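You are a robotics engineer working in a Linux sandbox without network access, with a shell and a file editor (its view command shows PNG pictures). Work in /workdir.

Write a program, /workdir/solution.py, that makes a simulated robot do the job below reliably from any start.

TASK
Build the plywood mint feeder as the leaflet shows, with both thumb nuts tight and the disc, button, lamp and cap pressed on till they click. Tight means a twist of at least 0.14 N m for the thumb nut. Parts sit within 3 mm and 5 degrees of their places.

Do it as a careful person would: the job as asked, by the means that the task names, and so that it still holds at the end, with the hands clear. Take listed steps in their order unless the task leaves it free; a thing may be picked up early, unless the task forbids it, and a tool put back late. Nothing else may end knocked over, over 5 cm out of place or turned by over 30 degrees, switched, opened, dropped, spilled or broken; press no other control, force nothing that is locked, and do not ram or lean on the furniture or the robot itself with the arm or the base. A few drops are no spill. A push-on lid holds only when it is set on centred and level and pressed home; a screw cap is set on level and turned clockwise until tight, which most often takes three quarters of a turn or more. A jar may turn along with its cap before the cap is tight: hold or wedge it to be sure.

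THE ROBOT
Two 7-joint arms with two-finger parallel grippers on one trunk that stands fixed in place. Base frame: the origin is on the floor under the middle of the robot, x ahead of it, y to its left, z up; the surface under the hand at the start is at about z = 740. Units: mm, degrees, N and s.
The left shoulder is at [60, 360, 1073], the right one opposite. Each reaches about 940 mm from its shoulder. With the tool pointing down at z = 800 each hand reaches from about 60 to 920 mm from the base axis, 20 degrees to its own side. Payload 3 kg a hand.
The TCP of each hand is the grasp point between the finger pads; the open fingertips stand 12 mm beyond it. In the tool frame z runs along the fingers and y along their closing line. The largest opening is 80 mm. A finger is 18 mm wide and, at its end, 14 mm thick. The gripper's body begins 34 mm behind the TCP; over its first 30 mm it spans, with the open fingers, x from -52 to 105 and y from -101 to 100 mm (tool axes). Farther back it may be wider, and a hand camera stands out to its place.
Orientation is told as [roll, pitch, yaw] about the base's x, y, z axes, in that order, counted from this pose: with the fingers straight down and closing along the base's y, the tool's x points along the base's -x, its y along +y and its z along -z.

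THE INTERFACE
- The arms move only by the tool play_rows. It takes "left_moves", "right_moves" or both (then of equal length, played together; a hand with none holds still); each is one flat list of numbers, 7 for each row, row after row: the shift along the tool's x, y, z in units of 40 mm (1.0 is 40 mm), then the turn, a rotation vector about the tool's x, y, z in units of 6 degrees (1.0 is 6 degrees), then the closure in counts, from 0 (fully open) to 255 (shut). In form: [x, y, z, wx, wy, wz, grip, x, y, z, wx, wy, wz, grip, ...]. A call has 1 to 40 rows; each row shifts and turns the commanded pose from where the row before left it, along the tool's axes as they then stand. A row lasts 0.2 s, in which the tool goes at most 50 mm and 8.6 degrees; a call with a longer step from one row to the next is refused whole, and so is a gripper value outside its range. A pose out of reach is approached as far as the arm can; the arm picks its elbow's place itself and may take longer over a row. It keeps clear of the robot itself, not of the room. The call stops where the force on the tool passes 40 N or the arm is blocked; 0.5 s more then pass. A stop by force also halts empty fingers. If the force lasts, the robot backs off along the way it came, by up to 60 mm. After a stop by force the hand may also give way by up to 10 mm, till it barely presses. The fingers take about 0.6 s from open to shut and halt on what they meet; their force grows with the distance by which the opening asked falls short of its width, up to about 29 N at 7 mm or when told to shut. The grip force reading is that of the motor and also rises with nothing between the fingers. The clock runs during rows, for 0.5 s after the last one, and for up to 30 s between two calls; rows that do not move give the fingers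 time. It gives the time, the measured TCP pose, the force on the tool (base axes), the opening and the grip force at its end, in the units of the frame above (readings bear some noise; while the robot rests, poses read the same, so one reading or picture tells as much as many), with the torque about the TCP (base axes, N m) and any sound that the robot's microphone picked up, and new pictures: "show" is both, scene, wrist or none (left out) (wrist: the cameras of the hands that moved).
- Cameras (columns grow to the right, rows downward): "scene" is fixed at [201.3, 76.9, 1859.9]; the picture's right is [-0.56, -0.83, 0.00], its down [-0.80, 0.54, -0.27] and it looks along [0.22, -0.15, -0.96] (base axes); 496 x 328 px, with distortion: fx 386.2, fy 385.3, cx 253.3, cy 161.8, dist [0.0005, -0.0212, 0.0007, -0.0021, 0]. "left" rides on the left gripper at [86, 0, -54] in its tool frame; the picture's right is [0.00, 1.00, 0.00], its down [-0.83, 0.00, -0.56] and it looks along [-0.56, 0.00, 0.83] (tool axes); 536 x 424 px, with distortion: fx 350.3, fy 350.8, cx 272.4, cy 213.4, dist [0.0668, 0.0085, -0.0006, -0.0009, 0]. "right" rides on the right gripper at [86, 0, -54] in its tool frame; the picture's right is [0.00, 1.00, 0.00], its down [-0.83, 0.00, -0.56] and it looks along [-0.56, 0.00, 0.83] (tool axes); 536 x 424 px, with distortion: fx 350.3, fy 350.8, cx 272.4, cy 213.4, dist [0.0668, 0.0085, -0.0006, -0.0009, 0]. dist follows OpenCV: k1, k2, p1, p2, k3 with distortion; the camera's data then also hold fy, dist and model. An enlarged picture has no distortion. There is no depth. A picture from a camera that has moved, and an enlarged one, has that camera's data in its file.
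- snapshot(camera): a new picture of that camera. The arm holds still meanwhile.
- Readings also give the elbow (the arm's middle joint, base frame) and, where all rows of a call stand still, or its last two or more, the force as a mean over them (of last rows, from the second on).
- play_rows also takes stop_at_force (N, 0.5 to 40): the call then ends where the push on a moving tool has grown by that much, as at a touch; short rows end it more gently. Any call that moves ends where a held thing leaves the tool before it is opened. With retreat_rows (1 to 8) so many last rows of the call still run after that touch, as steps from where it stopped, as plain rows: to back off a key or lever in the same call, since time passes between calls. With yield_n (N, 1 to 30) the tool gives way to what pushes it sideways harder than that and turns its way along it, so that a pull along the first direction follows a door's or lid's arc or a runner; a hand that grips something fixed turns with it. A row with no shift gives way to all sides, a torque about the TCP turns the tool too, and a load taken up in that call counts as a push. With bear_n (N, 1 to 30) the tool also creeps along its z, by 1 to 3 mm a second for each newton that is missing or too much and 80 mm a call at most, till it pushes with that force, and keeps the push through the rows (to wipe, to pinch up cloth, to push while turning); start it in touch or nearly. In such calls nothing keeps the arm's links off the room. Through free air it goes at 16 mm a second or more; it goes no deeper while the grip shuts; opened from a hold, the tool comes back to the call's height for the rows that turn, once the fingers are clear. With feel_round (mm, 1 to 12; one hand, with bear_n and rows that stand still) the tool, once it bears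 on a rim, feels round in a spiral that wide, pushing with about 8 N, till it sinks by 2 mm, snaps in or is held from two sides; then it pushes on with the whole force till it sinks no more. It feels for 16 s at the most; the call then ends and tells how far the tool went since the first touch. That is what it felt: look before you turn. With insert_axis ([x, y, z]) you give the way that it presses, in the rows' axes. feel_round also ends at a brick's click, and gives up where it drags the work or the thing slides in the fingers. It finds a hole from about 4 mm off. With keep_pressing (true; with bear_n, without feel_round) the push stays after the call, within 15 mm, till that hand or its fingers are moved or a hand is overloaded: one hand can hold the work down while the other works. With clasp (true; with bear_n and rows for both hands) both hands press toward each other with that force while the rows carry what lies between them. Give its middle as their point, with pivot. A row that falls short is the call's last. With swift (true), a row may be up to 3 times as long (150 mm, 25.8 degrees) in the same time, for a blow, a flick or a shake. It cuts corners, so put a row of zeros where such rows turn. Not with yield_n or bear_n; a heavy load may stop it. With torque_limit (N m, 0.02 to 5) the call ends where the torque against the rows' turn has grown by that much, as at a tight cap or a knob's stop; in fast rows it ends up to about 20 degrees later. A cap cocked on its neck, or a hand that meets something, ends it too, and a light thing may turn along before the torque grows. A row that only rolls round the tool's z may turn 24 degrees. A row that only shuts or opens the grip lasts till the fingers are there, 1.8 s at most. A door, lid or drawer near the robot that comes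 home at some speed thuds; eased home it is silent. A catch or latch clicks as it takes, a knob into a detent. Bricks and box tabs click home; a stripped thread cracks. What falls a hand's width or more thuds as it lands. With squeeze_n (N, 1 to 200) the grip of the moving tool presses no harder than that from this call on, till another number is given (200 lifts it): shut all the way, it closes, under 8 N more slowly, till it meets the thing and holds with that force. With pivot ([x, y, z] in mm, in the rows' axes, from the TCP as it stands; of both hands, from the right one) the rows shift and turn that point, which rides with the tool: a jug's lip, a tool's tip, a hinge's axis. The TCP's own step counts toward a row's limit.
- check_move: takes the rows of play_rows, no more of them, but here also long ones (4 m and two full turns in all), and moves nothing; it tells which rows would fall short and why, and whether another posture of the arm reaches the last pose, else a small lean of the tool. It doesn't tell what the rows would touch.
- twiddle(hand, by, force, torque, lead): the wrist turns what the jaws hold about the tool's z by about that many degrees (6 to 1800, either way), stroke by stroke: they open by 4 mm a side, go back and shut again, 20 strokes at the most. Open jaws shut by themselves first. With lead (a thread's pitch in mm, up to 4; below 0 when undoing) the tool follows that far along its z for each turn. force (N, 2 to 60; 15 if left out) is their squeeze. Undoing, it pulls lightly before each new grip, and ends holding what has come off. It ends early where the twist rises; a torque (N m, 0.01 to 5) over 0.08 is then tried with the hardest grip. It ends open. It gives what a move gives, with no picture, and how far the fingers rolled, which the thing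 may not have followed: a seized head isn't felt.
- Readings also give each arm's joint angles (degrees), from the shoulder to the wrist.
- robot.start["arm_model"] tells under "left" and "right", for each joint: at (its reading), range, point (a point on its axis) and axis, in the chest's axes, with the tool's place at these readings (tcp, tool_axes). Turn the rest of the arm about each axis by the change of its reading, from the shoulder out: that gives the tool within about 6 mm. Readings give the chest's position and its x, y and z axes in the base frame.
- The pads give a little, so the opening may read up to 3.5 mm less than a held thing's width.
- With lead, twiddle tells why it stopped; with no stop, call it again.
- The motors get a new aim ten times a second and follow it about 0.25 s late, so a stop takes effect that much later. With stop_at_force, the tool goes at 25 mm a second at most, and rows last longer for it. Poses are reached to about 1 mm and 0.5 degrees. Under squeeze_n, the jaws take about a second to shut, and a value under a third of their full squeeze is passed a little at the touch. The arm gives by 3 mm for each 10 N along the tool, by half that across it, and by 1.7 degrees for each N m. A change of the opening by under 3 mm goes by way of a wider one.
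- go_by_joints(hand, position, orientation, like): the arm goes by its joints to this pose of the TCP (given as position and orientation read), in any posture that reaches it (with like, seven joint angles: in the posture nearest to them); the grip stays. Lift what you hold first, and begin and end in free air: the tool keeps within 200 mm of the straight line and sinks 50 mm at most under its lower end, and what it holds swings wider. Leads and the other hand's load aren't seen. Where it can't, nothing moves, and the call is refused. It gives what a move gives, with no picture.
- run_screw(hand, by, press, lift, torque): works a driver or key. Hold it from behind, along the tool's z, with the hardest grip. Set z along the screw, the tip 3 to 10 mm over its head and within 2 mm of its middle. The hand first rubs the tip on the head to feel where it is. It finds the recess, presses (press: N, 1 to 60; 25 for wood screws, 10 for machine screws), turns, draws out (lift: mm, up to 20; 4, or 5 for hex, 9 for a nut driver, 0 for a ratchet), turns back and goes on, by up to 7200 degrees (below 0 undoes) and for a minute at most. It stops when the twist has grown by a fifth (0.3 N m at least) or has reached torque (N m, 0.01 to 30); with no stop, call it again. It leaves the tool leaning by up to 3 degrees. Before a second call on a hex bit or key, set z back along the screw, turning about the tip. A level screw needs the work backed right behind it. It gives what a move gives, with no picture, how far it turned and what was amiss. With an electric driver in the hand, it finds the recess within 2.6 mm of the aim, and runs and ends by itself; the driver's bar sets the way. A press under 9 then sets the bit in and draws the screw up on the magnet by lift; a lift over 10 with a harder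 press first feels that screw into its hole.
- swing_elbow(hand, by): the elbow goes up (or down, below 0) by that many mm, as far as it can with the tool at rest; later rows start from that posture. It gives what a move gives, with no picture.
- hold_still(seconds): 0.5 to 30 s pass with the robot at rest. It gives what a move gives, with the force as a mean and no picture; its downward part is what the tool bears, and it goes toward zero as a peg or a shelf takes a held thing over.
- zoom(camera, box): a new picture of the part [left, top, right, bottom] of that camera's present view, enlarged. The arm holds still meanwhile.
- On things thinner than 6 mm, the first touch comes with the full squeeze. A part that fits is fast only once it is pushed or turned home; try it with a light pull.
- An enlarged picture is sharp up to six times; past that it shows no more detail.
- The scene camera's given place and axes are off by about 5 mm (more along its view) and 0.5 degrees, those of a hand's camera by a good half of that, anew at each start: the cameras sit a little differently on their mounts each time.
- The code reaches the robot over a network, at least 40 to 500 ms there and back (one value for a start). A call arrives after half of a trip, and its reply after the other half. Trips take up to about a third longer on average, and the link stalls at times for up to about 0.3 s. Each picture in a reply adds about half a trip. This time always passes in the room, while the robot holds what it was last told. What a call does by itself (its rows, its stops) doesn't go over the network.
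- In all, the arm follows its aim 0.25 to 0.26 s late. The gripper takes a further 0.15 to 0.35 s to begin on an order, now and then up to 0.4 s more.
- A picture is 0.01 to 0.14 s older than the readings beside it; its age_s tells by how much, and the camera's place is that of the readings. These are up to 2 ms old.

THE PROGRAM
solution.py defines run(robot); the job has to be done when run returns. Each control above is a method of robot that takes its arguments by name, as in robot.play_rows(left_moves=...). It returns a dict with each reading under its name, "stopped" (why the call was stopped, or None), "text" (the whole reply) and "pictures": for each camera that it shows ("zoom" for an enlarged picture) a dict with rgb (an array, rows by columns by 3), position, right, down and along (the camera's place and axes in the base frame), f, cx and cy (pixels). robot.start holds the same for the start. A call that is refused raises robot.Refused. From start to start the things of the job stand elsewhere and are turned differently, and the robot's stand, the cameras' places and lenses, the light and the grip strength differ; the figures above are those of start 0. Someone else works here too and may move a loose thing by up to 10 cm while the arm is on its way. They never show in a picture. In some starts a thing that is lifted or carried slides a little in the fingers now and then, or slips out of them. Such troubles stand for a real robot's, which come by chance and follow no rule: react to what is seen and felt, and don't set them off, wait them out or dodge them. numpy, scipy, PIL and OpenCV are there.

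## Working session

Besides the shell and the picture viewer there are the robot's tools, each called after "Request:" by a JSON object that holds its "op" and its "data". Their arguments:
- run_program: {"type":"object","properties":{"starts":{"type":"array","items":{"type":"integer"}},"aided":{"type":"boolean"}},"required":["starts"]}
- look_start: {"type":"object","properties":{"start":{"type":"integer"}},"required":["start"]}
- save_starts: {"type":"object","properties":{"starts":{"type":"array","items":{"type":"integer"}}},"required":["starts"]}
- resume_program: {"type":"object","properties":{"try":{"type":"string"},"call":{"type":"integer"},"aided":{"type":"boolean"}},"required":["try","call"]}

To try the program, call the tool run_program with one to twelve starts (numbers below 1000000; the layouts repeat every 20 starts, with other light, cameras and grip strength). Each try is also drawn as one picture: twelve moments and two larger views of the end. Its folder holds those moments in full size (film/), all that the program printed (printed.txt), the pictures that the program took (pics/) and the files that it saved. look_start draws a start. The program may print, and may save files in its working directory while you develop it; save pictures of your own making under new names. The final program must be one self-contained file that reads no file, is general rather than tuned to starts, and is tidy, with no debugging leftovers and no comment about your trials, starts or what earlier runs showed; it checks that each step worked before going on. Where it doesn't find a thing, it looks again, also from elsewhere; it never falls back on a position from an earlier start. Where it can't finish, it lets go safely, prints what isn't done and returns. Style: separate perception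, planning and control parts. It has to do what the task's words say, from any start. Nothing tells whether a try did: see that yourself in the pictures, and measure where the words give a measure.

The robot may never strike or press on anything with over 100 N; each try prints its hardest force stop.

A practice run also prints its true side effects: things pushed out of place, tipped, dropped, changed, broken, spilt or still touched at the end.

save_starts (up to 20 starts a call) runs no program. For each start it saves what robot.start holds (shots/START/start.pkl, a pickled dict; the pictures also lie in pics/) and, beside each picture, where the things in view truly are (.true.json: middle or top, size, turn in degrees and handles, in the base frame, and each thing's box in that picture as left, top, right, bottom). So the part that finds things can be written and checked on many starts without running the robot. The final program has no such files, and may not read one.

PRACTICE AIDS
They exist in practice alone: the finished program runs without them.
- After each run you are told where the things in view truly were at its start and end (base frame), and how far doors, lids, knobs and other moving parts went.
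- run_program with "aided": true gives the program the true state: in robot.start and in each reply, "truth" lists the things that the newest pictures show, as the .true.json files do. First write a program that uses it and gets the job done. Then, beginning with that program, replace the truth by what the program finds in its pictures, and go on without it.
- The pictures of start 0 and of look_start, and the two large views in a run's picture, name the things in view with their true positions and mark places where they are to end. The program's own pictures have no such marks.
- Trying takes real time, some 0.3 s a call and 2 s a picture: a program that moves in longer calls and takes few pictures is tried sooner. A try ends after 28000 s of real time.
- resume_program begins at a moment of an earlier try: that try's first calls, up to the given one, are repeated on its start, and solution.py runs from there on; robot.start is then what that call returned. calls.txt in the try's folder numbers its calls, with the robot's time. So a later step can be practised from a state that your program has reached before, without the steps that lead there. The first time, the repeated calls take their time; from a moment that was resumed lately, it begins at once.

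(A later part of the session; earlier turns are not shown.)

```bash
cd /workdir && cat src/f_planning.py
```

```text
# ======================================================================================
# Planning: reach, clearance and ways through the air
# ======================================================================================

SIGN = {"left": 1, "right": -1}
HOVER = 60.0
TABLE_GAP = 1.0
AMPLE = 2.5
# How far apart the hands keep before and after one takes a part from the other.
APART = 90.0
# The sine of the steepest slope that the fingers' closing line may have when they pick a part up.
ASKEW = 0.4


def shoulder(side):
    return np.array([60.0, 360.0 * SIGN[side], 1073.0])


def heading(T, side):
    """The hand's turn about the vertical, counted so that it stays within the wrist's range, and its lean."""
    _, _, z, w = Rotation.from_matrix((T @ DOWN)[:3, :3]).as_quat()
    yaw = np.degrees(2 * np.arctan2(z, w))
    x, y, _ = T[:3, 3] - 207 * T[:3, 2] - shoulder(side)
    middle = np.degrees(np.arctan2(y, x)) - 45 * SIGN[side]
    return np.r_[middle + wrap(yaw - middle), untwist(pose(yaw=-yaw) @ T @ DOWN)[3:5]]


def line(start, goal, side, step=45.0, bent=False):
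    """Poses, one for each row, on the way between two poses: straight, or bent round the shoulder."""
    a, b = (np.r_[T[:3, 3], heading(T, side)] for T in (start, goal))
    centre = complex(*shoulder(side)[:2])
    first, last = (complex(*v[:2]) - centre for v in (a, b))
    length = np.hypot(abs(np.log(last / first)) * max(abs(first), abs(last)), b[2] - a[2]) if bent else norm((b - a)[:3])
    n = max(length / step, (abs(b[3] - a[3]) + norm((b - a)[4:])) / 8)
    shares = np.r_[0.4, np.ones(max(0, int(np.ceil(n - 0.8)))), 0.4] if n > 0.4 else np.ones(1)
    shares = np.cumsum(shares) / shares.sum()
    between = a + np.outer(shares, b - a)
    if bent:
        curve = centre + first * (last / first) ** shares
        between[:, :2] = np.c_[curve.real, curve.imag]
    return [pose(*v[:4]) @ twist([0, 0, 0, v[4], v[5], 0]) @ DOWN for v in between]


def posture(T, side):
    """Wrist and forearm of an arm with its elbow up, and its strain: 0 at ease, over 1 out of reach."""
    flange = T[:3, 3] - 207 * T[:3, 2] - shoulder(side)
    back = unit(-flange * [1, 1, 0])
    for _ in range(3):
        back = unit(back - (back @ T[:3, 2]) * T[:3, 2])
        wrist = flange + 88 * back
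        span = np.clip(norm(wrist), 100, 718)
        out = unit(wrist)
        along = (span ** 2 + 326.6 ** 2 - 392.7 ** 2) / (2 * span)
        elbow = along * out + np.sqrt(max(326.6 ** 2 - along ** 2, 0)) * unit(UP - out[2] * out)
        straight = unit(wrist - elbow)
        ahead = unit(out * [1, 1, 0])
        forearm = 0.978 * straight - 0.21 * unit(ahead - (ahead @ straight) * straight)
        back = -forearm
    back = unit(wrist - flange)
    bend = np.degrees(np.arccos(np.clip(forearm @ T[:3, 2], -1, 1))) * np.sign(0.05 - back @ ahead)
    roll = SIGN[side] * np.degrees(np.arctan2(back @ T[:3, 1], back @ T[:3, 0]))
    strain = max(0, (260 - norm(wrist)) / 42, (norm(wrist) - 660) / 45, (10 - bend) / 35, (bend - 140) / 25,
                 (abs(wrap(roll + 45)) - 125) / 27)
    return wrist + shoulder(side), forearm, strain


def hand_boxes(width, gap=0):
    """Boxes (x, y and the front z in the tool's frame) that enclose the hand, each going back for ever.

    With a gap, they enclose the fingers on their whole way from that opening to the width.
    """
    inner, outer = width / 2, max(width, gap) / 2
    fingers = [(-9, 9, inner, outer + 14, 12), (-10, 10, inner, outer + 20, -4), (-11, 11, inner, outer + 26, -14)]
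    body = [(-21, 21, -101, 101, -34), (-52, 0, -18, 18, -43), (70, 106, -14, 14, -46), (0, 106, -14, 14, -70),
            (-46, 46, -46, 46, -90), (-88, 88, -88, 88, -115)]
    return np.array(fingers + [(a, b, -d, -c, z) for a, b, c, d, z in fingers] + body, np.float32)


def clearance(tool, boxes, points, far, rising=False):
    """The least distance, as far as it matters, between the points and the boxes on a tool that may rise from there."""
    to_tool = np.float32(inv(tool))
    x, y, z = to_tool[:3, :3] @ np.float32(points).T + to_tool[:3, 3:]
    slopes = np.float32(rising * tool[2, :2] / tool[2, 2] if rising else (0, 0))

    def beside(value, slope, low, high, front):
        passing = value + slope * np.maximum(front - z, 0)
        share = 1 / np.hypot(1, slope)
        if slope > 0:
            return np.maximum((low - passing) * share, value - high)
        return np.maximum(low - value, (passing - high) * share)

    half = np.where(z < far - 43, np.float32(106), np.float32(21))
    near = (z < 12 + far) & (beside(x, slopes[0], -half, half, 12) < far) & (beside(y, slopes[1], -101, 101, 12) < far)
    x, y, z = x[near], y[near], z[near]
    x0, x1, y0, y1, front = boxes.T[..., None]
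    outside = beside(x, slopes[0], x0, x1, front), beside(y, slopes[1], y0, y1, front), z - front
    return float(np.sqrt(sum(np.maximum(d, 0) ** 2 for d in outside).min(initial=far ** 2)))


def lowest(tool, boxes):
    x, y, z = tool[2, :3]
    return tool[2, 3] + ((boxes[:, :2] * x).min(1) + (boxes[:, 2:4] * y).min(1) + boxes[:, 4] * z).min()


def hand_cloud():
    boxes = [*hand_boxes(80), *hand_boxes(0)[:3], (-70, 70, -70, 70, -170), (-70, 70, -70, 70, -230)]
    return np.array([(x, y, z) for x0, x1, y0, y1, z in boxes
                     for x in np.linspace(x0, x1, int((x1 - x0) / 25) + 2)
                     for y in np.linspace(y0, y1, int((y1 - y0) / 25) + 2)])


HAND_CLOUD = hand_cloud()


@functools.lru_cache(None)
def hand_surface(width, gap):
    """Points close together on the faces of the hand's boxes."""
    faces = []
    for x0, x1, y0, y1, front in hand_boxes(width, gap):
        back, step = (front - 22, 3.0) if front > -20 else (front - 70, 8.0)
        faces.append(Solid(box(x1 - x0, y1 - y0, (x0 + x1) / 2, (y0 + y1) / 2), back, front, "hand").cloud(step))
    return np.vstack(faces)


class Roof:
    """The heights above which a hand travels: clear of known things, and of unknown ones of the kit's size."""

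    CELL = 10.0
    SIZE = (200, 260)

    def __init__(self, things, table):
        self.known = np.full(self.SIZE, table, np.float32)
        for thing in things:
            np.maximum.at(self.known, self.cells(thing.cloud), thing.cloud[:, 2])
        self.known = cv2.dilate(self.known, np.ones((5, 5)))
        self.heights = np.maximum(self.known, table + 90) + 20

    def cells(self, points):
        return tuple(np.clip(np.int32((points[:, :2] + [500, 1300]) / self.CELL), 0, np.array(self.SIZE) - 1).T)

    def lift(self, tool, load=()):
        """By how much a hand with these points of a load would have to rise to be clear."""
        points = apply(tool, np.vstack([HAND_CLOUD, *load]))
        return (self.heights[self.cells(points)] - points[:, 2]).max()

    def skims(self, tool, load=()):
        """Whether a hand with these points of a load is close to a known thing."""
        points = apply(tool, np.vstack([HAND_CLOUD, *load]))
        return (self.known[self.cells(points)] + 5 > points[:, 2]).any()

    def flight(self, start, goal, side, load=()):
        """Poses, one for each row, on a way up, round the shoulder above everything, and down."""
        if norm((goal - start)[:2, 3]) < 10 and norm(untwist(inv(start) @ goal)[3:]) < 6:
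            return line(start, goal, side)
        across = [start, *line(start, goal, side, bent=True)]
        height = max(T[2, 3] + self.lift(T, load) for T in across)
        across = [shifted(T, max(0, height - T[2, 3]) * UP) for T in across]
        return line(start, across[0], side) + across[1:] + line(across[-1], goal, side)


def parking(side, table):
    return pose(340, 640 * SIGN[side], table + 310) @ DOWN


def camera_stand(x, y, z, pitch):
    """The tool's pose that puts its camera at a place."""
    tool = pose(pitch=pitch) @ DOWN
    return shifted(tool, np.array([x, y, z]) - apply(tool, MOUNT))


def sweep_poses(table, close):
    """Pairs of poses from which the two hands see the whole table between them."""
    rows = [(600, 410, 20), (370, 410, 34)] if not close else [(560, 300, 10), (470, 300, 30), (340, 300, 34)]
    across = np.linspace(90, 470, 4 if close else 3)
    return [{"left": camera_stand(x, y, table + z, pitch), "right": camera_stand(x, y - 560, table + z, pitch)}
            for k, (x, z, pitch) in enumerate(rows) for y in across[::(-1) ** k]]


def viewpoints(point, distance, side, mount, roof, lean=20):
    """Poses, in the order of the wrist's turn, from which a hand looks at a point."""
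    found = []
    for yaw in range(0, 360, 20):
        tool = pose(yaw=yaw, pitch=lean) @ DOWN
        camera = tool @ mount
        tool = shifted(tool, point - apply(camera, (0, 0, distance)))
        tool = shifted(tool, -camera[:3, 2] * max(0, roof.lift(tool)))
        if posture(tool, side)[2] < 0.5 and roof.lift(tool) < 10:
            found.append(tool)
    return sorted(found, key=lambda tool: heading(tool, side)[0])


class Surroundings:
    """What the hand must not touch: the table and some things on it."""

    def __init__(self, things, table):
        self.table = table
        self.points = np.vstack([np.zeros((0, 3))] + [thing.cloud for thing in things])
        self.points = np.float32(self.points[self.points[:, 2] > table + 1])

    def near(self, point):
        """Only what a hand that works at this point could meet."""
        part = Surroundings([], self.table)
        radius = norm(self.points[:, :2] - point[:2], axis=1)
        height = self.points[:, 2] - self.table
        part.points = self.points[radius < np.minimum(160 + 1.5 * height, 330)]
        return part

    def room(self, tool, width, gap):
        """The clearance of a hand that comes straight down to a pose and shuts there; 0 if too near the table."""
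        boxes = hand_boxes(width, gap)
        if min(lowest(tool, boxes[:6]) - TABLE_GAP, lowest(tool, boxes[6:]) - 4) < self.table:
            return 0.0
        return clearance(tool, boxes, self.points, 8.0, rising=True)

    def reach_cost(self, tool, side):
        """The price of an arm's way down to a pose; endless if it cannot, or if its forearm would touch."""
        wrist, forearm, strain = posture(tool, side)
        if strain <= 1:
            strain = max(strain, *(posture(shifted(tool, height * UP), side)[2] for height in (HOVER, 2 * HOVER)))
        to = self.points[self.points[:, 2] > wrist[2] - 70] - wrist
        apart = norm(to - np.clip(to @ forearm, -300, 0)[:, None] * forearm, axis=1)
        if strain > 1 or (apart < 70).any():
            return np.inf
        return 2 * strain + max(0, -SIGN[side] * tool[1, 3] - 100) / 100


# ======================================================================================
# Planning: grips and transfers
# ======================================================================================

class Grip:
    """A way to hold a part: the tool's pose in the part's frame, and the width between the pads.

    For some openings of the fingers, gaps tells how much room they have beside the part.
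    """

    def __init__(self, shape, T, width, depth, cost):
        self.T, self.width, self.depth, self.cost = T, width, depth, cost
        self.gaps = {}
        if clearance(T, hand_boxes(width + 1), shape, 1.0) > 0.2:
            beside = shape[apply(inv(T), shape)[:, 2] < 12]
            self.gaps = {gap: clearance(T, hand_boxes(gap)[[0, 3]], beside, 8.0)
                         for gap in np.minimum(width + np.array([5, 8, 12]), 80)}


ANY_WAY = range(0, 180, 15)
# For each part: the middle of the grip, the headings of the closing line, the width and a price.
HOLDS = {
    "dish": [((0, 0, 13), ANY_WAY, 51.8, 0)],
    "battery": [*[((0, 1.5 + y, 13), [0], 26, abs(y) / 12) for y in (-12, 0, 12)], ((0, 0, 12), [90], 48, 3)],
    "board": [((0, 0, 6.5), [90], 44.6, 0), ((-1, 0, 1.5), [0], 70, 2), ((-28, 0, 9.5), [0], 15.8, 3),
              ((-28, 0, 7), [90], 11.8, 3)],
    "wall": [((0, 0, 63), [0], 6, 0), ((0, -32, 78), [0], 6, 1), ((0, 32, 78), [0], 6, 1)],
    "brace": [((x, 0, 22), [90], 6, abs(x) / 30) for x in (-25, 0, 25)],
    "plate": [*[((x, 0, 4.8), [90], 42.2, abs(x) / 30) for x in (-25, 0, 25)],
              *[((x, 0, 4.8), [0], 41.5, 2) for x in (-41.25, 41.25)]],
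    "servo": [((0, 0, 34.5), [90], 19.6, 0), ((0, 0, 28), [0], 53, 3)],
    "deck": [((x, y, 30), [np.degrees(np.arctan2(y, x)) + turn], 4.7, abs(turn) / 20)
             for x, y in STUDS for turn in (-20, 0, 20)],
    "button": [((0, 0, 28), ANY_WAY, 15.8, 0), ((0, 0, 19.5), [0], 19.6, 3)],
    "lamp": [((0, 0, 26), ANY_WAY, 15.8, 0), ((0, 0, 19.5), [0], 19.6, 3)],
    "disc": [((0, 0, 13), ANY_WAY, 21.9, 0)],
    "spacer": [((0, 0, 18), ANY_WAY, 12.9, 0)],
    "bridge": [*[((0, y, 4.8), [0], 40.1, abs(y) / 30) for y in (-25, 0, 25)],
               *[((0, y, 4.8), [90], 58, 1.5) for y in (-40, 40)]],
    "nut": [((0, 0, 9), ANY_WAY, 19.6, 0)],
    "tube": [((0, 0, 68), ANY_WAY, 27.9, 0)],
    "cap": [((0, 0, 7), ANY_WAY, 33.9, 0)],
}
# The same for a fallen part that one hand picks up for the other.  Without a heading, the closing line is its z.
PINCHES = {
    "dish": [((0, 0, 6), ANY_WAY, 51.8, 0)],
    "battery": [*[((0, y, 6), [0], 26, 0) for y in (-12, 0, 15)], ((0, 0, 6), [90], 48, 2), ((0, 0, 8.7), [None], 17.5, 2)],
    "board": [*[((x, 0, 2.5), [90], 46, abs(x) / 30) for x in (-15, 0, 15)], ((-1, 0, 1.5), [0], 70, 2)],
    "wall": [((0, 0, 39.5), [None], 61, 0), *[((0, y, 81), [90], 51.7, 1) for y in (-41.15, 41.15)],
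             *[((0, y, 0), [90], 20, 3) for y in (-36, 36)], *[((0, y, 25), [0], 6, 0) for y in (-45, 45)]],
    "brace": [*[((x, 0, 15), [None], 30, abs(x) / 40) for x in (-35, -20, 20, 35)],
              *[((x, 0, 10), [90], 6, 0) for x in (-35, 35)]],
    "plate": [((x, 0, 3), headings, width, 0) for x in (-35, 35) for headings, width in (([90], 42.2), ([None], 6))],
    "servo": [((0, 0, 8), [90], 19.6, 0), ((0, 0, 8), [0], 39.2, 1)],
    "button": [((0, 0, 4), ANY_WAY, 15.6, 0)],
    "lamp": [((0, 0, 4), ANY_WAY, 15.6, 0)],
    "bridge": [((0, y, 3), headings, width, 0) for y in (-40, 40) for headings, width in (([0], 40.1), ([None], 6))],
    "nut": [((0, 0, 1.4), ANY_WAY, 12, 0)],
    "tube": [((0, 0, z), ANY_WAY, 27.9, 0) for z in (9, 42)],
    "cap": [((0, 0, 4), ANY_WAY, 33.9, 0)],
}
# Sets of ways to come at a part: the lean of the fingers, and how far aside from their middle they hold it.
STRAIGHT = ((0, 0),)
SLANTED = tuple(itertools.product((-30, -15, 15, 30), [0]))
GLANCING = tuple(itertools.product((-40, -30, -20, -10, 0, 10, 20, 30, 40), (-5.5, 5.5)))
STEEP = tuple(itertools.product((-65, -60, -55, -50, -45, 45, 50, 55, 60, 65), (-4, 0, 4)))


def usable(grips):
    return sorted((grip for grip in grips if grip.gaps), key=lambda grip: grip.cost)


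@functools.lru_cache(None)
def grips(kind, manners):
    """The grips of these manners on a part that leave the fingers clear of it."""
    shape = Thing(kind, np.eye(4)).shape
    found = []
    for middle, headings, width, price in HOLDS[kind]:
        turns = [turn + side for turn in (headings[:1] if manners == STEEP else headings) for side in (90, 270)]
        for turn, (tilt, aside), depth in itertools.product(turns, manners, (3, 6, 8.5)):
            T = pose(*middle, turn, tilt) @ DOWN @ pose(aside, 0, -depth)
            found.append(Grip(shape, T, width, depth, price + min(abs(tilt), 30) / 8 + (depth - 3 + abs(aside)) / 10))
    return usable(found)


def pinches(part):
    """The grips from above on a fallen part, whichever way it lies."""
    found, down = [], -part.T[2, :3]
    for middle, headings, width, price in PINCHES.get(part.kind, ()):
        for heading, sign in itertools.product(headings, (1, -1)):
            closing = sign * (UP if heading is None else pose(yaw=heading)[:3, 0])
            along = unit(down - (down @ closing) * closing)
            for lean, depth in itertools.product((0, -20, 20), (6, 8.5, 10.2)) if abs(down @ closing) < ASKEW else ():
                T = frame(middle, np.c_[np.cross(closing, along), closing, along]) @ pose(pitch=lean) @ pose(z=-depth)
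                found.append(Grip(part.shape, T, width, depth, price + abs(lean) / 10 + depth / 10))
    return usable(found)


class Transfer:
    """A plan: one hand takes a part by a grip, with its fingers so wide open, and brings it to a goal.

    It takes the part from where it lies, or out of the other hand at the end of a transfer that comes before.
    """

    def __init__(self, part, side, grip, gap, room, cost, goal=None, before=None):
        self.part, self.side, self.grip, self.gap = part, side, grip, gap
        self.room, self.cost, self.goal, self.before = room, cost, goal, before
        self.taken = (before.goal if before else part.T) @ grip.T

    def to(self, goal, cost=0.0):
        return Transfer(self.part, self.side, self.grip, self.gap, self.room, self.cost + cost, goal)

    def resembles(self, other):
        """At how many of its two ends this plan holds the hand much as another does."""
        ends = (self.taken, other.taken), (self.goal @ self.grip.T, other.goal @ other.grip.T)
        own = sum(norm(untwist(inv(a) @ b)) < 25 for a, b in ends) * (self.side == other.side)
        return own + (self.before.resembles(other) if self.before else 0)


def room_cost(room):
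    return 4 / room if room >= 1 else np.inf


def takings(part, choice, around):
    """The ways to take a part where it is by a choice of grips, as transfers without a goal."""
    near = around.near(part.middle)
    for grip in choice:
        tool = part.T @ grip.T
        if abs(tool[2, 1]) > ASKEW or tool[2, 2] > -0.4 or near.room(tool, grip.width, min(grip.gaps)) < 1:
            continue
        rooms = {gap: near.room(tool, grip.width, gap) for gap in grip.gaps}
        cost, gap = min((room_cost(room) + room_cost(grip.gaps[gap]) / 2, gap) for gap, room in rooms.items())
        for side in SIGN:
            total = grip.cost + cost + 10 * abs(tool[2, 1]) + near.reach_cost(tool, side)
            if total < np.inf:
                yield Transfer(part, side, grip, gap, rooms[gap], total)


def transfers(ways, goals, around):
    """The ways of taking a part that also bring it to one of the goals, the best first."""
    near = around.near(goals[0][:3, 3])
    found, known = [], {}
    for way, goal in itertools.product(ways, goals):
        tool, width = goal @ way.grip.T, way.grip.width
        key = way.side, width, *np.round(tool[:3].ravel(), 1)
        if key not in known:
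            known[key] = near.reach_cost(tool, way.side)
            known[key] += known[key] < np.inf and room_cost(near.room(tool, width, width + 6))
        if known[key] < np.inf:
            found.append(way.to(goal, known[key] + tilt_of(goal) / 4))
    return sorted(found, key=lambda transfer: transfer.cost)


def meetings(first, second, roof, table):
    """The best few poses of a part in the air at which two hands can both hold it, each with its price."""
    tools = {way.side: way.grip.T for way in (first, second)}
    across = unit(tools["right"][:3, 2] - tools["left"][:3, 2])
    ahead = unit(np.cross(across, [0.3, 0.5, 0.8]))
    between = inv(frame(first.grip.T[:3, 3], np.c_[ahead, across, np.cross(ahead, across)]))
    found = []
    for x, yaw, roll, pitch in itertools.product((420, 520), (-25, 0, 25), (-20, 0, 20), range(0, 360, 20)):
        T = pose(x, 0, table + 280, yaw, 0, roll) @ pose(pitch=pitch) @ between
        if all((T @ tool)[2, 2] < 0.1 for tool in tools.values()):
            strains = [posture(T @ tool @ pose(z=-back), side)[2] for side, tool in tools.items() for back in (0, APART)]
            if max(strains) < 1 and all(roof.lift(T @ tool) < 0 for tool in tools.values()):
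                found.append((2 * max(strains) + (abs(yaw) + abs(roll)) / 50 + sum((T @ tool)[2, 2] + 1 for tool in tools.values()), T))
    return sorted(found, key=lambda meeting: meeting[0])[:4]


def relays(part, goals, things, table):
    """The transfers in which one hand picks up a fallen part and the other takes it over to one of the goals."""
    around = Surroundings(things, table)
    firsts = sorted(takings(part, pinches(part), around), key=lambda way: way.cost)[:40]
    offered = [Transfer(part, side, grip, gap, AMPLE, grip.cost + room_cost(grip.gaps[gap]) / 2)
               for grip in grips(part.kind, STRAIGHT) + grips(part.kind, SLANTED) for gap in [sorted(grip.gaps)[len(grip.gaps) // 2]]
               for side in SIGN if any(way.side != side for way in firsts)]
    seconds = {}
    for way in transfers(offered, goals, around):
        seconds.setdefault((way.side, way.grip), way)
    pairs = []
    for first in firsts:
        cloud = apply(first.grip.T, hand_surface(first.grip.width, first.grip.width + 8))
        for second in [way for way in seconds.values() if way.side != first.side][:60]:
            room = clearance(second.grip.T, hand_boxes(second.grip.width, second.gap), cloud, 12.0)
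            if room > 2:
                pairs.append((first.cost + second.cost + 20 / room, first, second))
    found, roof = [], Roof(things, table)
    for cost, first, second in sorted(pairs, key=lambda pair: pair[0])[:40]:
        for price, T in meetings(first, second, roof, table) if len(found) < 30 else ():
            found.append(Transfer(part, second.side, second.grip, second.gap, first.room, cost + price, second.goal, first.to(T)))
    return sorted(found, key=lambda way: way.cost)


def rehearsal(tool, way, roof, handing_over=False):
    """A few poses along the whole of a transfer, for the arm to check."""
    path = []
    for goal, in_the_air in (way.taken, way.before), (way.goal @ way.grip.T, handing_over):
        clear = goal @ pose(z=-APART) if in_the_air else shifted(goal, HOVER * UP)
        flight = roof.flight(tool, clear, way.side)
        path += [flight[k] for k in np.unique(np.linspace(0, len(flight) - 1, 14).astype(int))] + [goal, clear]
        tool = clear
    return path


def seatings(scene, part, step, things):
    """The transfers that bring a part to its seat among these things."""
    others = [thing for thing in things if thing is not part]
    around = Surroundings(others, scene.table.height)
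    goals = [scene.goal(step, turn) for turn in step.turns]
    found = []
    for manners in (STRAIGHT, SLANTED)[:1 if step.end == "screw" else 2] if tilt_of(part.T) < 50 else ():
        if not found or found[0].cost > 5:
            found += transfers(takings(part, grips(part.kind, manners), around), goals, around)
            found.sort(key=lambda way: way.cost)
    if not found and not part.upright and part.kind in RACKED:
        return relays(part, goals, others, scene.table.height)
    return found


def feeder_before(scene, step):
    """The fixtures and the feeder as they will stand when a step is due."""
    built = [Thing(earlier.kind, scene.goal(earlier)) for earlier in STEPS[:STEPS.index(step)]]
    return [*scene.without(*scene.loose(), *scene.seats), scene.fitted("base"), *built]


def any_takings(part, around):
    room = 0.0
    for manners in (STRAIGHT, SLANTED, GLANCING) * int(tilt_of(part.T) < 50) + (STEEP,) * (not part.upright):
        for way in takings(part, grips(part.kind, manners), around) if room < AMPLE else ():
            room = max(room, way.room)
            yield way


def room_later(scene, part, step):
    """How much room the hand will have to take a part when its step is due, as far as it matters."""
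    room = 0.0
    for way in any_takings(part, Surroundings(feeder_before(scene, step), scene.table.height)):
        room = max(room, way.room)
        if room >= AMPLE:
            break
    return room


def free_spots(scene, part):
    """Places on the bare table, well away from everything, the nearest to a part first."""
    table = scene.table
    cells, space = table.cells[::6, ::6].reshape(-1, 3), table.space[::6, ::6].ravel()
    size = norm(np.ptp(part.shape, axis=0)[:2]) / 2
    cells = cells[(space > size + 15) & table.holds(cells, size + 30)]
    apart = cKDTree(np.vstack([thing.cloud[:, :2] for thing in scene.without(part)])).query(cells[:, :2])[0] - size
    cost = norm(cells - part.middle, axis=1) - 4 * np.minimum(apart, 80)
    usable = (apart > 25) & (norm((cells - scene.reference.T[:3, 3])[:, :2], axis=1) > 220)
    usable &= np.any([abs(norm((cells - shoulder(side))[:, :2], axis=1) - 500) < 160 for side in SIGN], axis=0)
    spots = []
    for cell in cells[usable][cost[usable].argsort()]:
        if all(norm(cell - spot) > 70 for spot in spots):
            spots.append(cell)
    return spots[:10]


def relocations(scene, part, step, things):
    """The transfers that stand a part upright on a free spot, from where it can be fitted when its step is due."""
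    others = [thing for thing in things if thing is not part]
    around = Surroundings(others, scene.table.height)
    then = others if part.kind == scene.due.kind else feeder_before(scene, step)
    ways = sorted(any_takings(part, around), key=lambda way: way.cost)[:30]
    leans = [(0, 0)] if part.upright else itertools.product(range(-14, 15, 7), (0, 3))
    rests_on = [pose(z=drop - apply(pose(roll=lean), part.shape)[:, 2].min(), roll=lean) for lean, drop in leans]
    for k, spot in enumerate(free_spots(scene, part) if part.kind not in RACKED else ()):
        goals = [pose(*spot, yaw) for yaw in range(0, 360, 30)]
        found = transfers(ways, [goal @ rest for goal in goals for rest in rests_on], around)
        if not found and not part.upright and k < 2:
            found = relays(part, goals, others, scene.table.height)
        for way in found:
            way.cost += (way.goal[2, 3] - spot[2]) / 3
        for yaw in list({round(yaw_of(way.goal)): 0 for way in found})[:1 if part.kind in ROUND else 6]:
            if seatings(scene, Thing(part.kind, pose(*spot, yaw)), step, then):
                return [way for way in found if part.kind in ROUND or round(yaw_of(way.goal)) == yaw]
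    return []


def blockers(scene, part, step):
    """The fewest loose parts that have to go for a part to be brought to its seat, or stood up."""
    def free(*gone):
        plan = seatings if part.upright or part.kind in RACKED else relocations
        return plan(scene, part, step, scene.without(*gone))

    def distance(other):
        return min(norm(other.cloud - point, axis=1).min() for point in (part.middle, scene.goal(step)[:3, 3]))

    near = sorted((other for other in scene.loose() if other is not part and other.kind not in RACKED
                   and distance(other) < 160), key=distance)
    if not near or not free(*near):
        return []
    for other in near[::-1]:
        if free(*(each for each in near if each is not other)):
            near.remove(other)
    return near
```

```bash
cd /workdir && cat src/g_control.py src/h_task.py
```

```text
# ======================================================================================
# Control
# ======================================================================================

ROW = np.array([40.0, 40.0, 40.0, 6.0, 6.0, 6.0])
# The twists tried on a thumb nut, from the highest that the fingers can give down to one that is still tight.
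TWISTS = (0.22, 0.185, 0.16)


class Setback(Exception):
    """Something has not gone as planned, and the step has to be taken up afresh."""


class Load:
    """A part in the hand: its pose in the tool's frame, where it came from, and its width between the pads."""

    def __init__(self, part, T, width):
        self.part, self.T, self.origin, self.width = part, T, part.T, width

    @property
    def cloud(self):
        return apply(self.T, self.part.shape)


class Hand:
    """One arm with its gripper and its camera."""

    def __init__(self, robot, side, readings):
        self.robot, self.side, self.readings = robot, side, readings
        self.camera = Camera(readings, side)
        self.roll_range = readings["arm_model"][side]["range"][6]
        self.closure, self.gap = 0, 80.0
        self.bias = np.zeros(3)
        self.load = None
        self.sounds = ""
        self.aim, self.doubt = self.tool, 1.0

    def reading(self, name):
        return np.array(self.readings[f"{self.side}_{name}"])

    @property
    def tool(self):
        return shifted(tool_pose(self.readings, self.side), self.bias)

    @property
    def width(self):
        return float(self.reading("width"))

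    @property
    def holding(self):
        return self.load is not None and self.width > max(self.load.width - 4, 1.5)

    @property
    def roll_left(self):
        """How far the wrist can still turn clockwise."""
        angle = self.reading("joint angles")[6]
        return self.roll_range[1] - angle if self.side == "right" else angle - self.roll_range[0]

    def rows(self, path):
        steps = [untwist(inv(a) @ b) for a, b in zip([self.aim] + path, path)]
        return [[*map(float, v / ROW), self.closure] for v in steps]

    def moves(self, rows):
        return {self.side + "_moves": [number for row in rows for number in row]}

    def follow(self, rows, stopped):
        """Keeps track of the commanded pose, round which the measured one scatters by the motors' steps."""
        for row in rows:
            self.aim = self.aim @ twist(row[:6] * ROW)
            self.doubt += 0.02 + norm(row[:3]) / 50
        off = untwist(inv(self.aim) @ self.tool)
        gain = 1.0 if stopped or norm(off[:3]) > 2.5 or norm(off[3:]) > 1 else self.doubt / (self.doubt + 1)
        self.aim, self.doubt = self.aim @ twist(gain * off), gain

    def send(self, rows, **options):
        """Plays rows; tells whether they ended at a touch that the options asked for."""
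        for first in range(0, len(rows), 40):
            try:
                reply = self.robot.play_rows(**self.moves(rows[first:first + 40]), **options)
            except self.robot.Refused as refusal:
                raise Setback(str(refusal)) from refusal
            self.readings.update(reply)
            self.sounds += reply.get("heard", "")
            stopped = reply["stopped"]
            self.follow(rows[first:first + 40], stopped)
            if self.load and not self.holding:
                raise Setback(f"the {self.load.part.kind} has left the {self.side} hand")
            if stopped and "asked" not in stopped and "feel_round" not in options:
                raise Setback(stopped)
            if stopped:
                return True
        return False

    def can_follow(self, path):
        return "every row is in reach" in self.robot.check_move(**self.moves(self.rows(path)))["text"]

    def move(self, *goals, step=25.0, **options):
        goals = [self.aim, *goals]
        return self.send(self.rows([T for a, b in zip(goals, goals[1:]) for T in line(a, b, self.side, step)]), **options)

    def rise(self, height, **options):
        return self.move(shifted(self.aim, height * UP), **options)

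    def settle(self, goal, within):
        """Goes to a pose by touch, then takes out what the motors have left of the way; tells whether it touched."""
        touched = self.move(goal, stop_at_force=4)
        for _ in range(2):
            if not touched and norm(apply(inv(goal), self.tool[:3, 3])[:2]) > within:
                touched = self.move(self.aim @ inv(self.tool) @ goal, stop_at_force=4)
        return touched

    def arrived(self, goal):
        off = untwist(inv(goal) @ self.tool)
        return norm(off[:3]) < 4 and norm(off[3:]) < 2

    def fly(self, goal, roof, gap=80.0):
        """Goes to a pose by a way above everything, and by touch where it comes down close to things."""
        self.gap = self.gap if self.load else gap
        self.set_opening(0 if self.load else gap)
        load = [self.load.cloud] if self.load else []
        for _ in range(2):
            path = [self.aim, *roof.flight(self.aim, goal, self.side, load)]
            while len(path) > 1 and roof.skims(path[-1], load):
                path.pop()
            self.send(self.rows(path[1:]))
            if self.arrived(path[-1]) and roof.skims(goal, load) and self.move(goal, stop_at_force=7):
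                self.rise(25)
                raise Setback(f"the {self.side} hand has touched something on its way down")
            if self.arrived(goal):
                return
        raise Setback(f"the {self.side} arm does not reach its goal")

    def wait(self, rows=1, **options):
        return self.send([[0.0] * 6 + [self.closure]] * rows, **options)

    def set_opening(self, width):
        """The fingers go to this width in the next rows."""
        self.closure = int(np.clip(round(255 * (1 - width / 80)), 0, 255))

    def view(self, picture):
        view = View(picture, self.camera, self.width)
        change = 0.3 * (view.tool[:3, 3] - self.tool[:3, 3])
        self.bias, self.aim = self.bias + change, shifted(self.aim, change)
        if self.load:
            self.load.part.T = view.tool @ self.load.T
        return view

    def look(self, points=None):
        """A picture, enlarged to the part of the view that holds these points."""
        lens = self.camera.lens
        size = np.array(lens["rgb"].shape[1::-1], float)
        if points is not None:
            local = apply(inv(self.tool @ self.camera.mount @ twist(self.camera.error)), points)
            pixels = np.clip(local[:, :2] / np.maximum(local[:, 2:], 1) * lens["f"] + [lens["cx"], lens["cy"]], 0, size)
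            half = size / 2 * max(((np.ptp(pixels, axis=0) + 40) / size).max(), 1 / 4)
            if half[0] < 0.45 * size[0]:
                centre = np.clip((pixels.min(0) + pixels.max(0)) / 2, half, size - 1 - half)
                corners = [float(v) for v in (*(centre - half), *(centre + half))]
                return self.view(self.robot.zoom(camera=self.side, box=corners)["pictures"]["zoom"])
        return self.view(self.robot.snapshot(camera=self.side)["pictures"][self.side])

    def close_on(self, part, grip, goal, touched):
        """Shuts the fingers on a part if they have come near enough to the pose of the grip."""
        off = apply(inv(goal), self.tool[:3, 3]) * [1, 0, 1]
        if norm(off) > max(2.0 if touched else 3.0, 10 - grip.depth):
            raise Setback(f"the fingers do not get to the {part.kind}")
        self.closure = 255
        self.wait()
        if not max(grip.width - 4.5, 1.5) < self.width < grip.width + 3:
            raise Setback(f"the fingers do not close on the {part.kind} as they should")
        self.load = Load(part, shifted(inv(grip.T), -off), self.width)

    def grasp(self, part, grip):
        """Comes down on a part from above, grips it and lifts it clear."""
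        goal = part.T @ grip.T
        height = np.clip(part.cloud[:, 2].max() + 17 - goal[2, 3], 0, HOVER - 20)
        touched = self.settle(shifted(goal, height * UP), 1.0) or self.rise(goal[2, 3] - self.tool[2, 3], stop_at_force=5)
        if not touched and abs(goal[2, 3] - self.tool[2, 3]) > (1 if grip.depth < 10 else 0.6):
            touched = self.rise(goal[2, 3] - self.tool[2, 3], stop_at_force=5)
        self.close_on(part, grip, goal, touched)
        if self.rise(30, stop_at_force=12):
            raise Setback(f"the {part.kind} is caught")

    def take_over(self, giver, grip):
        """Comes along its fingers at the part in the other hand, and takes it from there."""
        part, origin = giver.load.part, giver.load.origin
        goal = giver.tool @ giver.load.T @ grip.T
        try:
            self.close_on(part, grip, goal, self.settle(goal @ pose(z=-30), 0.7) or self.settle(goal, 1.0))
        except Setback:
            self.back_off(self.gap)
            raise
        self.load.origin = origin
        giver.back_off(giver.width + 8)

    def open(self, width):
        self.load = None
        self.set_opening(width)
        self.wait()

    def back_off(self, width):
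        """Lets go and draws back along the fingers."""
        self.open(width)
        self.move(self.aim @ pose(z=-APART), step=20)

    def release(self):
        """Lets go and rises clear."""
        self.open(self.width + 8 if self.load else self.gap)
        self.rise(HOVER, step=15)

    def insert(self, seat, entry, pushes, click=False):
        """Lowers the held part onto a seat, by touch, and tells whether it has gone home."""
        goal = seat @ inv(self.load.T)
        self.sounds = ""

        def gap():
            return self.tool[2, 3] - goal[2, 3]

        def home():
            return "snap" in self.sounds if click else gap() < 1.2

        def push(force):
            if not home():
                self.rise(-max(gap(), 0) - 1.5 - 0.35 * force, step=2 if gap() > 4 else 1, stop_at_force=force)

        def askew():
            points = apply(self.load.T, [(0, 0, 0)]) if self.load.part.kind in ROUND else self.load.cloud
            return norm((apply(self.tool, points) - apply(goal, points))[:, :2], axis=1).max()

        mouth = shifted(goal, (entry + 2.5) * UP)
        for _ in range(3):
            if not self.settle(mouth, 0.5):
                self.rise(-gap() - 3, step=2, stop_at_force=4)
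            if not (entry - 1.2 < gap() < entry + 3 and askew() > 0.5):
                break
        for force in pushes:
            push(force)
            if force == 8 == pushes[0] and not home() and np.clip(0.45 * entry, 2.5, 4.5) < gap() < entry + 3:
                self.wait(2, bear_n=8, feel_round=2.5)
                push(4)
        return home() if click else gap() < np.clip(0.45 * entry, 2.2, 4.5)

    def screw(self, seat):
        """Spins the held nut down its stud, stroke by stroke, and tightens it; tells whether it is tight."""
        def rolls(angle, count):
            return [[0, 0, 0, 0, 0, angle / 6, self.closure]] * int(np.clip(count, 0, 40))

        def regrip(stroke):
            self.set_opening(self.load.width + 8.5)
            rows = rolls(0, 1) + self.rows([pose(*axis, heading(self.aim, self.side)[0]) @ DOWN])
            rows += rolls(-24, (stroke - self.roll_left) // 24)
            self.closure = 255
            self.send(rows + rolls(0, 1) + [[0, 0, 0.02, 0, 0, 0, 255]])

        axis = np.r_[apply(self.tool, self.load.T[:3, 3])[:2], seat[2, 3] + 18.5]
        self.send(rolls(-24, (170 - self.roll_left) // 24))
        for limit in TWISTS:
            for _ in range(13):
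                if self.send(rolls(24, (self.roll_left - 20) // 24), torque_limit=0.08):
                    break
                regrip(300)
            else:
                return False
            regrip(150)
            self.rise(-1.5, stop_at_force=5)
            if self.send(rolls(1.5, 30), torque_limit=limit) and self.send(rolls(1, 15), torque_limit=max(0.8 * limit, 0.15)):
                return "crack" not in self.sounds
            regrip(300)
        return False


def look_together(hands, goals, roof):
    """Brings both hands to their goals at once and returns what their cameras see there."""
    rows = []
    for hand in hands:
        hand.closure = 0
        goal = shifted(goals[hand.side], max(0, roof.lift(goals[hand.side])) * UP)
        rows.append(hand.rows(roof.flight(hand.aim, goal, hand.side)))
    count = max(map(len, rows)) + 1
    for first in range(0, count, 40):
        moves = {}
        for hand, own in zip(hands, rows):
            moves.update(hand.moves((own + [[0] * 7] * count)[first:min(first + 40, count)]))
        reply = hands[0].robot.play_rows(**moves, show="wrist")
        hands[0].readings.update(reply)
    for hand in hands:
        hand.follow([], True)
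    return [hand.view(reply["pictures"][hand.side]) for hand in hands]


# ======================================================================================
# The job
# ======================================================================================

TABLE_ABOUT = 740.0
# Stations round a point: the share of the wrist's turn, the camera's distance and the hand's lean.
CALIBRATING = (0.1, 300, 20), (0.4, 220, 5), (0.65, 300, 10), (0.9, 220, 20)
LOCATING = (0.15, 230, 10), (0.5, 230, 20), (0.85, 230, 10)


class Failure(Exception):
    """The job cannot be taken any further."""


class Builder:
    """Takes the steps of the leaflet, and takes up afresh any that goes wrong."""

    def __init__(self, robot):
        readings = dict(robot.start)
        self.hands = {side: Hand(robot, side, readings) for side in SIGN}
        self.scene = None
        self.spoilt = []
        self.flaws = []
        self.within_reach = set()

    # Getting about

    @property
    def table(self):
        return self.scene.table.height if self.scene else TABLE_ABOUT

    def roof(self):
        held = [hand.load.part for hand in self.hands.values() if hand.load]
        return Roof(self.scene.without(*held) if self.scene else [], self.table)

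    def park(self, *hands):
        for hand in hands:
            if SIGN[hand.side] * hand.tool[1, 3] < 600 or hand.tool[2, 3] < self.table + 250:
                hand.fly(parking(hand.side, self.table), self.roof())

    def give_way_to(self, hand):
        self.park(*(other for other in self.hands.values() if other is not hand))

    def fly(self, hand, goal, gap=80.0):
        self.give_way_to(hand)
        hand.fly(goal, self.roof(), gap)

    # Looking

    def sweep(self, close=False):
        hands = list(self.hands.values())
        return [view for goals in sweep_poses(self.table, close) for view in look_together(hands, goals, self.roof())]

    def best_viewpoint(self, point, distance, hands):
        def effort(choice):
            hand, tool = choice
            return norm(untwist(inv(hand.tool) @ tool) * [1, 1, 1, 5, 5, 5]) + 600 * posture(tool, hand.side)[2]

        roof = self.roof()
        choices = [(hand, tool) for hand in hands
                   for tool in viewpoints(point, distance, hand.side, hand.camera.mount, roof)]
        return min(choices, key=effort, default=(None, None))

    def closer(self, point, distance=230, hand=None):
        """A view of a point from above, in a list that is empty if no hand can give one."""
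        hand, tool = self.best_viewpoint(point, distance, [hand] if hand else self.hands.values())
        if not hand:
            return []
        self.fly(hand, tool)
        return [hand.look()]

    def views_round(self, point, hand, stations):
        """Views of a point, each from a share of the wrist's turn, from a distance and with a lean."""
        views = []
        for share, distance, lean in stations:
            tools = viewpoints(point, distance, hand.side, hand.camera.mount, self.roof(), lean)
            if tools:
                share = 1 - share if hand.side == "left" else share
                self.fly(hand, tools[int(share * len(tools))])
                views.append(hand.look())
        return views

    def get_bearings(self):
        """Surveys the table, calibrates the cameras on the base and the deck, and finds all the parts."""
        views = self.sweep()
        for hand in self.hands.values():
            balance(hand.camera, [view for view in views if view.camera is hand.camera])
        self.scene = Scene(Table(views, self.table))
        self.scene.sketch(views)
        base = self.scene.fitted("base")
        if not base:
            raise Failure("the base is not to be seen")
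        close = [view for hand in self.hands.values() for view in self.views_round(base.middle, hand, CALIBRATING)]
        calibrate([(thing, view) for thing in (base, *self.scene.of("deck")) for view in views + close
                   if view.inside(view.project(thing.middle), 40)], self.scene.things)
        self.scene = Scene(Table(views, base.T[2, 3]))
        self.scene.take_stock(views + close[1::4], self.closer)
        if self.scene.missing():
            self.park(*self.hands.values())
            self.scene.take_stock(views + self.sweep(close=True), self.closer)
        if not self.scene.fitted("base"):
            raise Failure("the base is not to be seen")

    def survey(self, kind):
        """Looks over the whole table again, from nearer by if a part of this kind stays missing."""
        for close in (False, True):
            if kind in self.scene.missing():
                self.find_feeder()
                self.park(*self.hands.values())
                self.scene.take_stock(self.sweep(close), self.closer)

    def find_feeder(self, hand=None):
        for distance in (330, 430):
            if self.scene.seek_feeder(self.closer(self.scene.reference.middle, distance, hand)):
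                return
        raise Failure("the feeder is not to be seen")

    def seek(self, part, near):
        """Looks for a part that has fallen or been moved, at first near a point and then all over the table."""
        scene = self.scene
        self.within_reach.discard(part)
        wide = self.closer(near, 400)
        if not self.look_round(part, scene.glimpse(part, wide, near, 300)):
            others = scene.of(part.kind)
            scene.things.remove(part)
            self.survey(part.kind)
            for found in set(scene.of(part.kind)) - set(others):
                self.look_round(found, found.middle)

    def look_round(self, part, point):
        """Finds how a part lies near a point, from three sides; tells whether it is there."""
        hand = point is not None and self.best_viewpoint(point, 230, self.hands.values())[0]
        views = self.views_round(point, hand, LOCATING) if hand else []
        for view in views[:1]:
            self.scene.sight_feeder(view, 0.7)
        return len(views) > 1 and self.scene.locate(part, views, point, 60)

    # Handling

    def can_follow(self, way, handing_over=False):
        hand = self.hands[way.side]
        if way.before and not self.can_follow(way.before, True):
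            return False
        self.park(*(self.hands.values() if way.before or handing_over else ()))
        self.give_way_to(hand)
        return hand.can_follow(rehearsal(hand.aim, way, self.roof(), handing_over))

    def feasible(self, ways):
        """The best of some transfers that the arms can follow; those like earlier mishaps come last."""
        for _ in range(8 if ways else 0):
            way = min(ways[:400], key=lambda way: way.cost + 4 * sum(map(way.resembles, self.spoilt)))
            if self.can_follow(way):
                return way
            self.spoilt += [way, way.before] if way.before else [way]
        return None

    def take(self, way):
        hand, part = self.hands[way.side], way.part
        if way.before:
            return self.hand_over(self.take(way.before), hand, way)
        self.spoilt.append(way)
        self.fly(hand, shifted(way.taken, HOVER * UP), way.gap)
        self.spoilt.pop()
        if not self.scene.sight(part, hand.look(), 110):
            self.seek(part, part.middle)
            raise Setback(f"the {part.kind} is not where it was")
        off = untwist(inv(way.taken) @ part.T @ way.grip.T)
        if norm(off[:3]) > 4 or norm(off[3:]) > 6:
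            raise Setback(f"the {part.kind} does not lie as it was first seen")
        self.spoilt.append(way)
        hand.grasp(part, way.grip)
        return hand

    def hand_over(self, giver, taker, way):
        self.spoilt.append(way)
        self.hover(giver, giver.load.origin, 0)
        self.fly(giver, way.before.goal @ inv(giver.load.T))
        taker.fly(way.taken @ pose(z=-APART), self.roof(), way.gap)
        taker.take_over(giver, way.grip)
        return taker

    def hover(self, hand, goal, entry, doubtful=False):
        """Holds the load above a goal and measures how it sits in the hand."""
        load = hand.load
        self.fly(hand, shifted(goal @ inv(load.T), max(55, entry + 20) * UP))
        view = hand.look(apply(hand.tool, load.cloud))
        if self.scene.sight_held(load.part, view, doubtful) < PLAUSIBLE:
            raise Setback(f"the {load.part.kind} does not show in the hand as it should")
        load.T = inv(view.tool) @ load.part.T

    def set_down(self, hand, goal):
        part = hand.load.part
        self.hover(hand, goal, 0)
        hand.insert(goal, 12, (6,))
        hand.release()
        part.T = goal

    def relocate(self, way):
        self.set_down(self.take(way), way.goal)
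        way.part.T = pose(*way.goal[:2, 3], self.table, yaw_of(way.goal))
        self.spoilt.remove(way)

    def seat(self, hand, step, turn):
        """Puts the load in its place on the feeder."""
        scene = self.scene
        for attempt in range(4):
            self.hover(hand, scene.goal(step, turn), step.entry, attempt > 0)
            if not scene.sight_feeder(hand.look(), SURE):
                self.find_feeder(hand)
                self.hover(hand, scene.goal(step, turn), step.entry)
                scene.sight_feeder(hand.look(), PLAUSIBLE)
            goal = shifted(scene.goal(step, turn), THREAD * UP * (step.end == "screw"))
            if hand.insert(goal, step.entry - THREAD * (step.end == "screw"), step.pushes, step.end == "click"):
                return
            hand.rise(step.entry + 5, stop_at_force=12)
        raise Setback(f"the {step.kind} does not go home")

    def assemble(self, way, step):
        scene, part = self.scene, way.part
        turn = yaw_of(inv(scene.goal(step)) @ way.goal)
        hand = self.take(way)
        self.seat(hand, step, turn)
        part.T = scene.goal(step, turn)
        scene.seats[part] = step.seat @ pose(yaw=turn)
        if step.end == "screw" and not hand.screw(part.T):
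            self.flaws.append("a thumb nut has not come tight")
        hand.release()
        if not self.in_place(part, hand.look()) and not any(self.in_place(part, view)
                                                            for view in self.closer(part.middle, 200, hand)):
            if step.end == "rest":
                del scene.seats[part]
                self.seek(part, part.middle)
                raise Setback(f"the {part.kind} does not show in its place")
            print(f"The {part.kind} went home by sound and touch, but does not show clearly in its place.")
        self.spoilt.clear()

    def in_place(self, part, view):
        self.scene.sight_feeder(view, SURE)
        return self.scene.sight_fitted(part, view)

    def let_go(self, hand):
        """Frees a hand: a loose part goes back to where it came from, or else down onto what is below."""
        load = hand.load
        if hand.holding and load.part not in self.scene.seats:
            try:
                return self.set_down(hand, load.origin)
            except Setback:
                with contextlib.suppress(Setback):
                    if hand.holding:
                        hand.rise(self.table - hand.tool[2, 3], stop_at_force=4)
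        fallen = load and not (hand.holding and load.part in self.scene.seats)
        if load or hand.closure:
            hand.load = load if hand.holding else None
            hand.release()
        if fallen:
            self.scene.seats.pop(load.part, None)
            back = load.origin[:3, 3] - hand.tool[:3, 3]
            near = hand.tool[:3, 3] + unit(back) * min(norm(back) / 2, 110)
            self.seek(load.part, np.r_[near[:2], self.table + 20])

    # Choosing what to do

    def look_ahead(self, step):
        """Moves any part that the growing feeder would put out of the hand's reach."""
        for later in {later.kind: later for later in STEPS[STEPS.index(step) + 1:]}.values():
            for part in set(self.scene.loose(later.kind)) - self.within_reach:
                room = room_later(self.scene, part, later)
                ways = relocations(self.scene, part, later, self.scene.things) if room < AMPLE else []
                way = self.feasible([way for way in ways if way.room > room + 0.5])
                if way:
                    self.relocate(way)
                if room >= AMPLE:
                    self.within_reach.add(part)

    def make_way(self, parts, step):
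        """Stands a part up, or moves what is in its way, or moves it to where another grip is possible."""
        scene = self.scene
        for part in parts:
            standing_up = not part.upright and relocations(scene, part, step, scene.things)
            others = [] if standing_up else blockers(scene, part, step)
            for moved in (*others, part):
                due = step if moved is part else next(later for later in STEPS if later.kind == moved.kind)
                way = self.feasible(relocations(scene, moved, due, scene.things))
                if way:
                    return self.relocate(way)
        raise Failure(f"no grip brings the {step.kind} to its place")

    def attempt(self, step):
        """Takes one step, or one move towards it; tells whether the step is done."""
        scene = self.scene
        self.look_ahead(step)
        if not scene.loose(step.kind):
            self.survey(step.kind)
        parts = scene.loose(step.kind)
        if not parts:
            raise Failure(f"the {step.kind} is not to be found")
        ways = [way for part in parts for way in seatings(scene, part, step, scene.things)]
        way = self.feasible(sorted(ways, key=lambda way: way.cost))
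        if way:
            self.assemble(way, step)
        else:
            self.make_way(parts, step)
        return way is not None

    def carry_out(self, step):
        troubled = False
        for _ in range(12):
            try:
                for hand in self.hands.values() if troubled else ():
                    self.let_go(hand)
                troubled = False
                if self.attempt(step):
                    return
            except Setback as setback:
                print(f"Taking up the {step.kind} again: {setback}.")
                troubled = True
        raise Failure(f"the {step.kind} could not be fitted")

    def withdraw(self):
        for hand in self.hands.values():
            try:
                self.let_go(hand)
                self.park(hand)
            except (Setback, Failure) as trouble:
                print(f"While withdrawing: {trouble}.")


def run(robot):
    builder = Builder(robot)
    left = list(STEPS)
    try:
        builder.get_bearings()
        while left:
            builder.carry_out(left[0])
            left.pop(0)
        print(f"The feeder is put together, but {' and '.join(builder.flaws)}." if builder.flaws else "The feeder is built.")
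    except (Failure, Setback, robot.Refused) as trouble:
        print(f"Stopped: {trouble}.  Not done: {', '.join(step.kind for step in left)}.")
    builder.withdraw()
```

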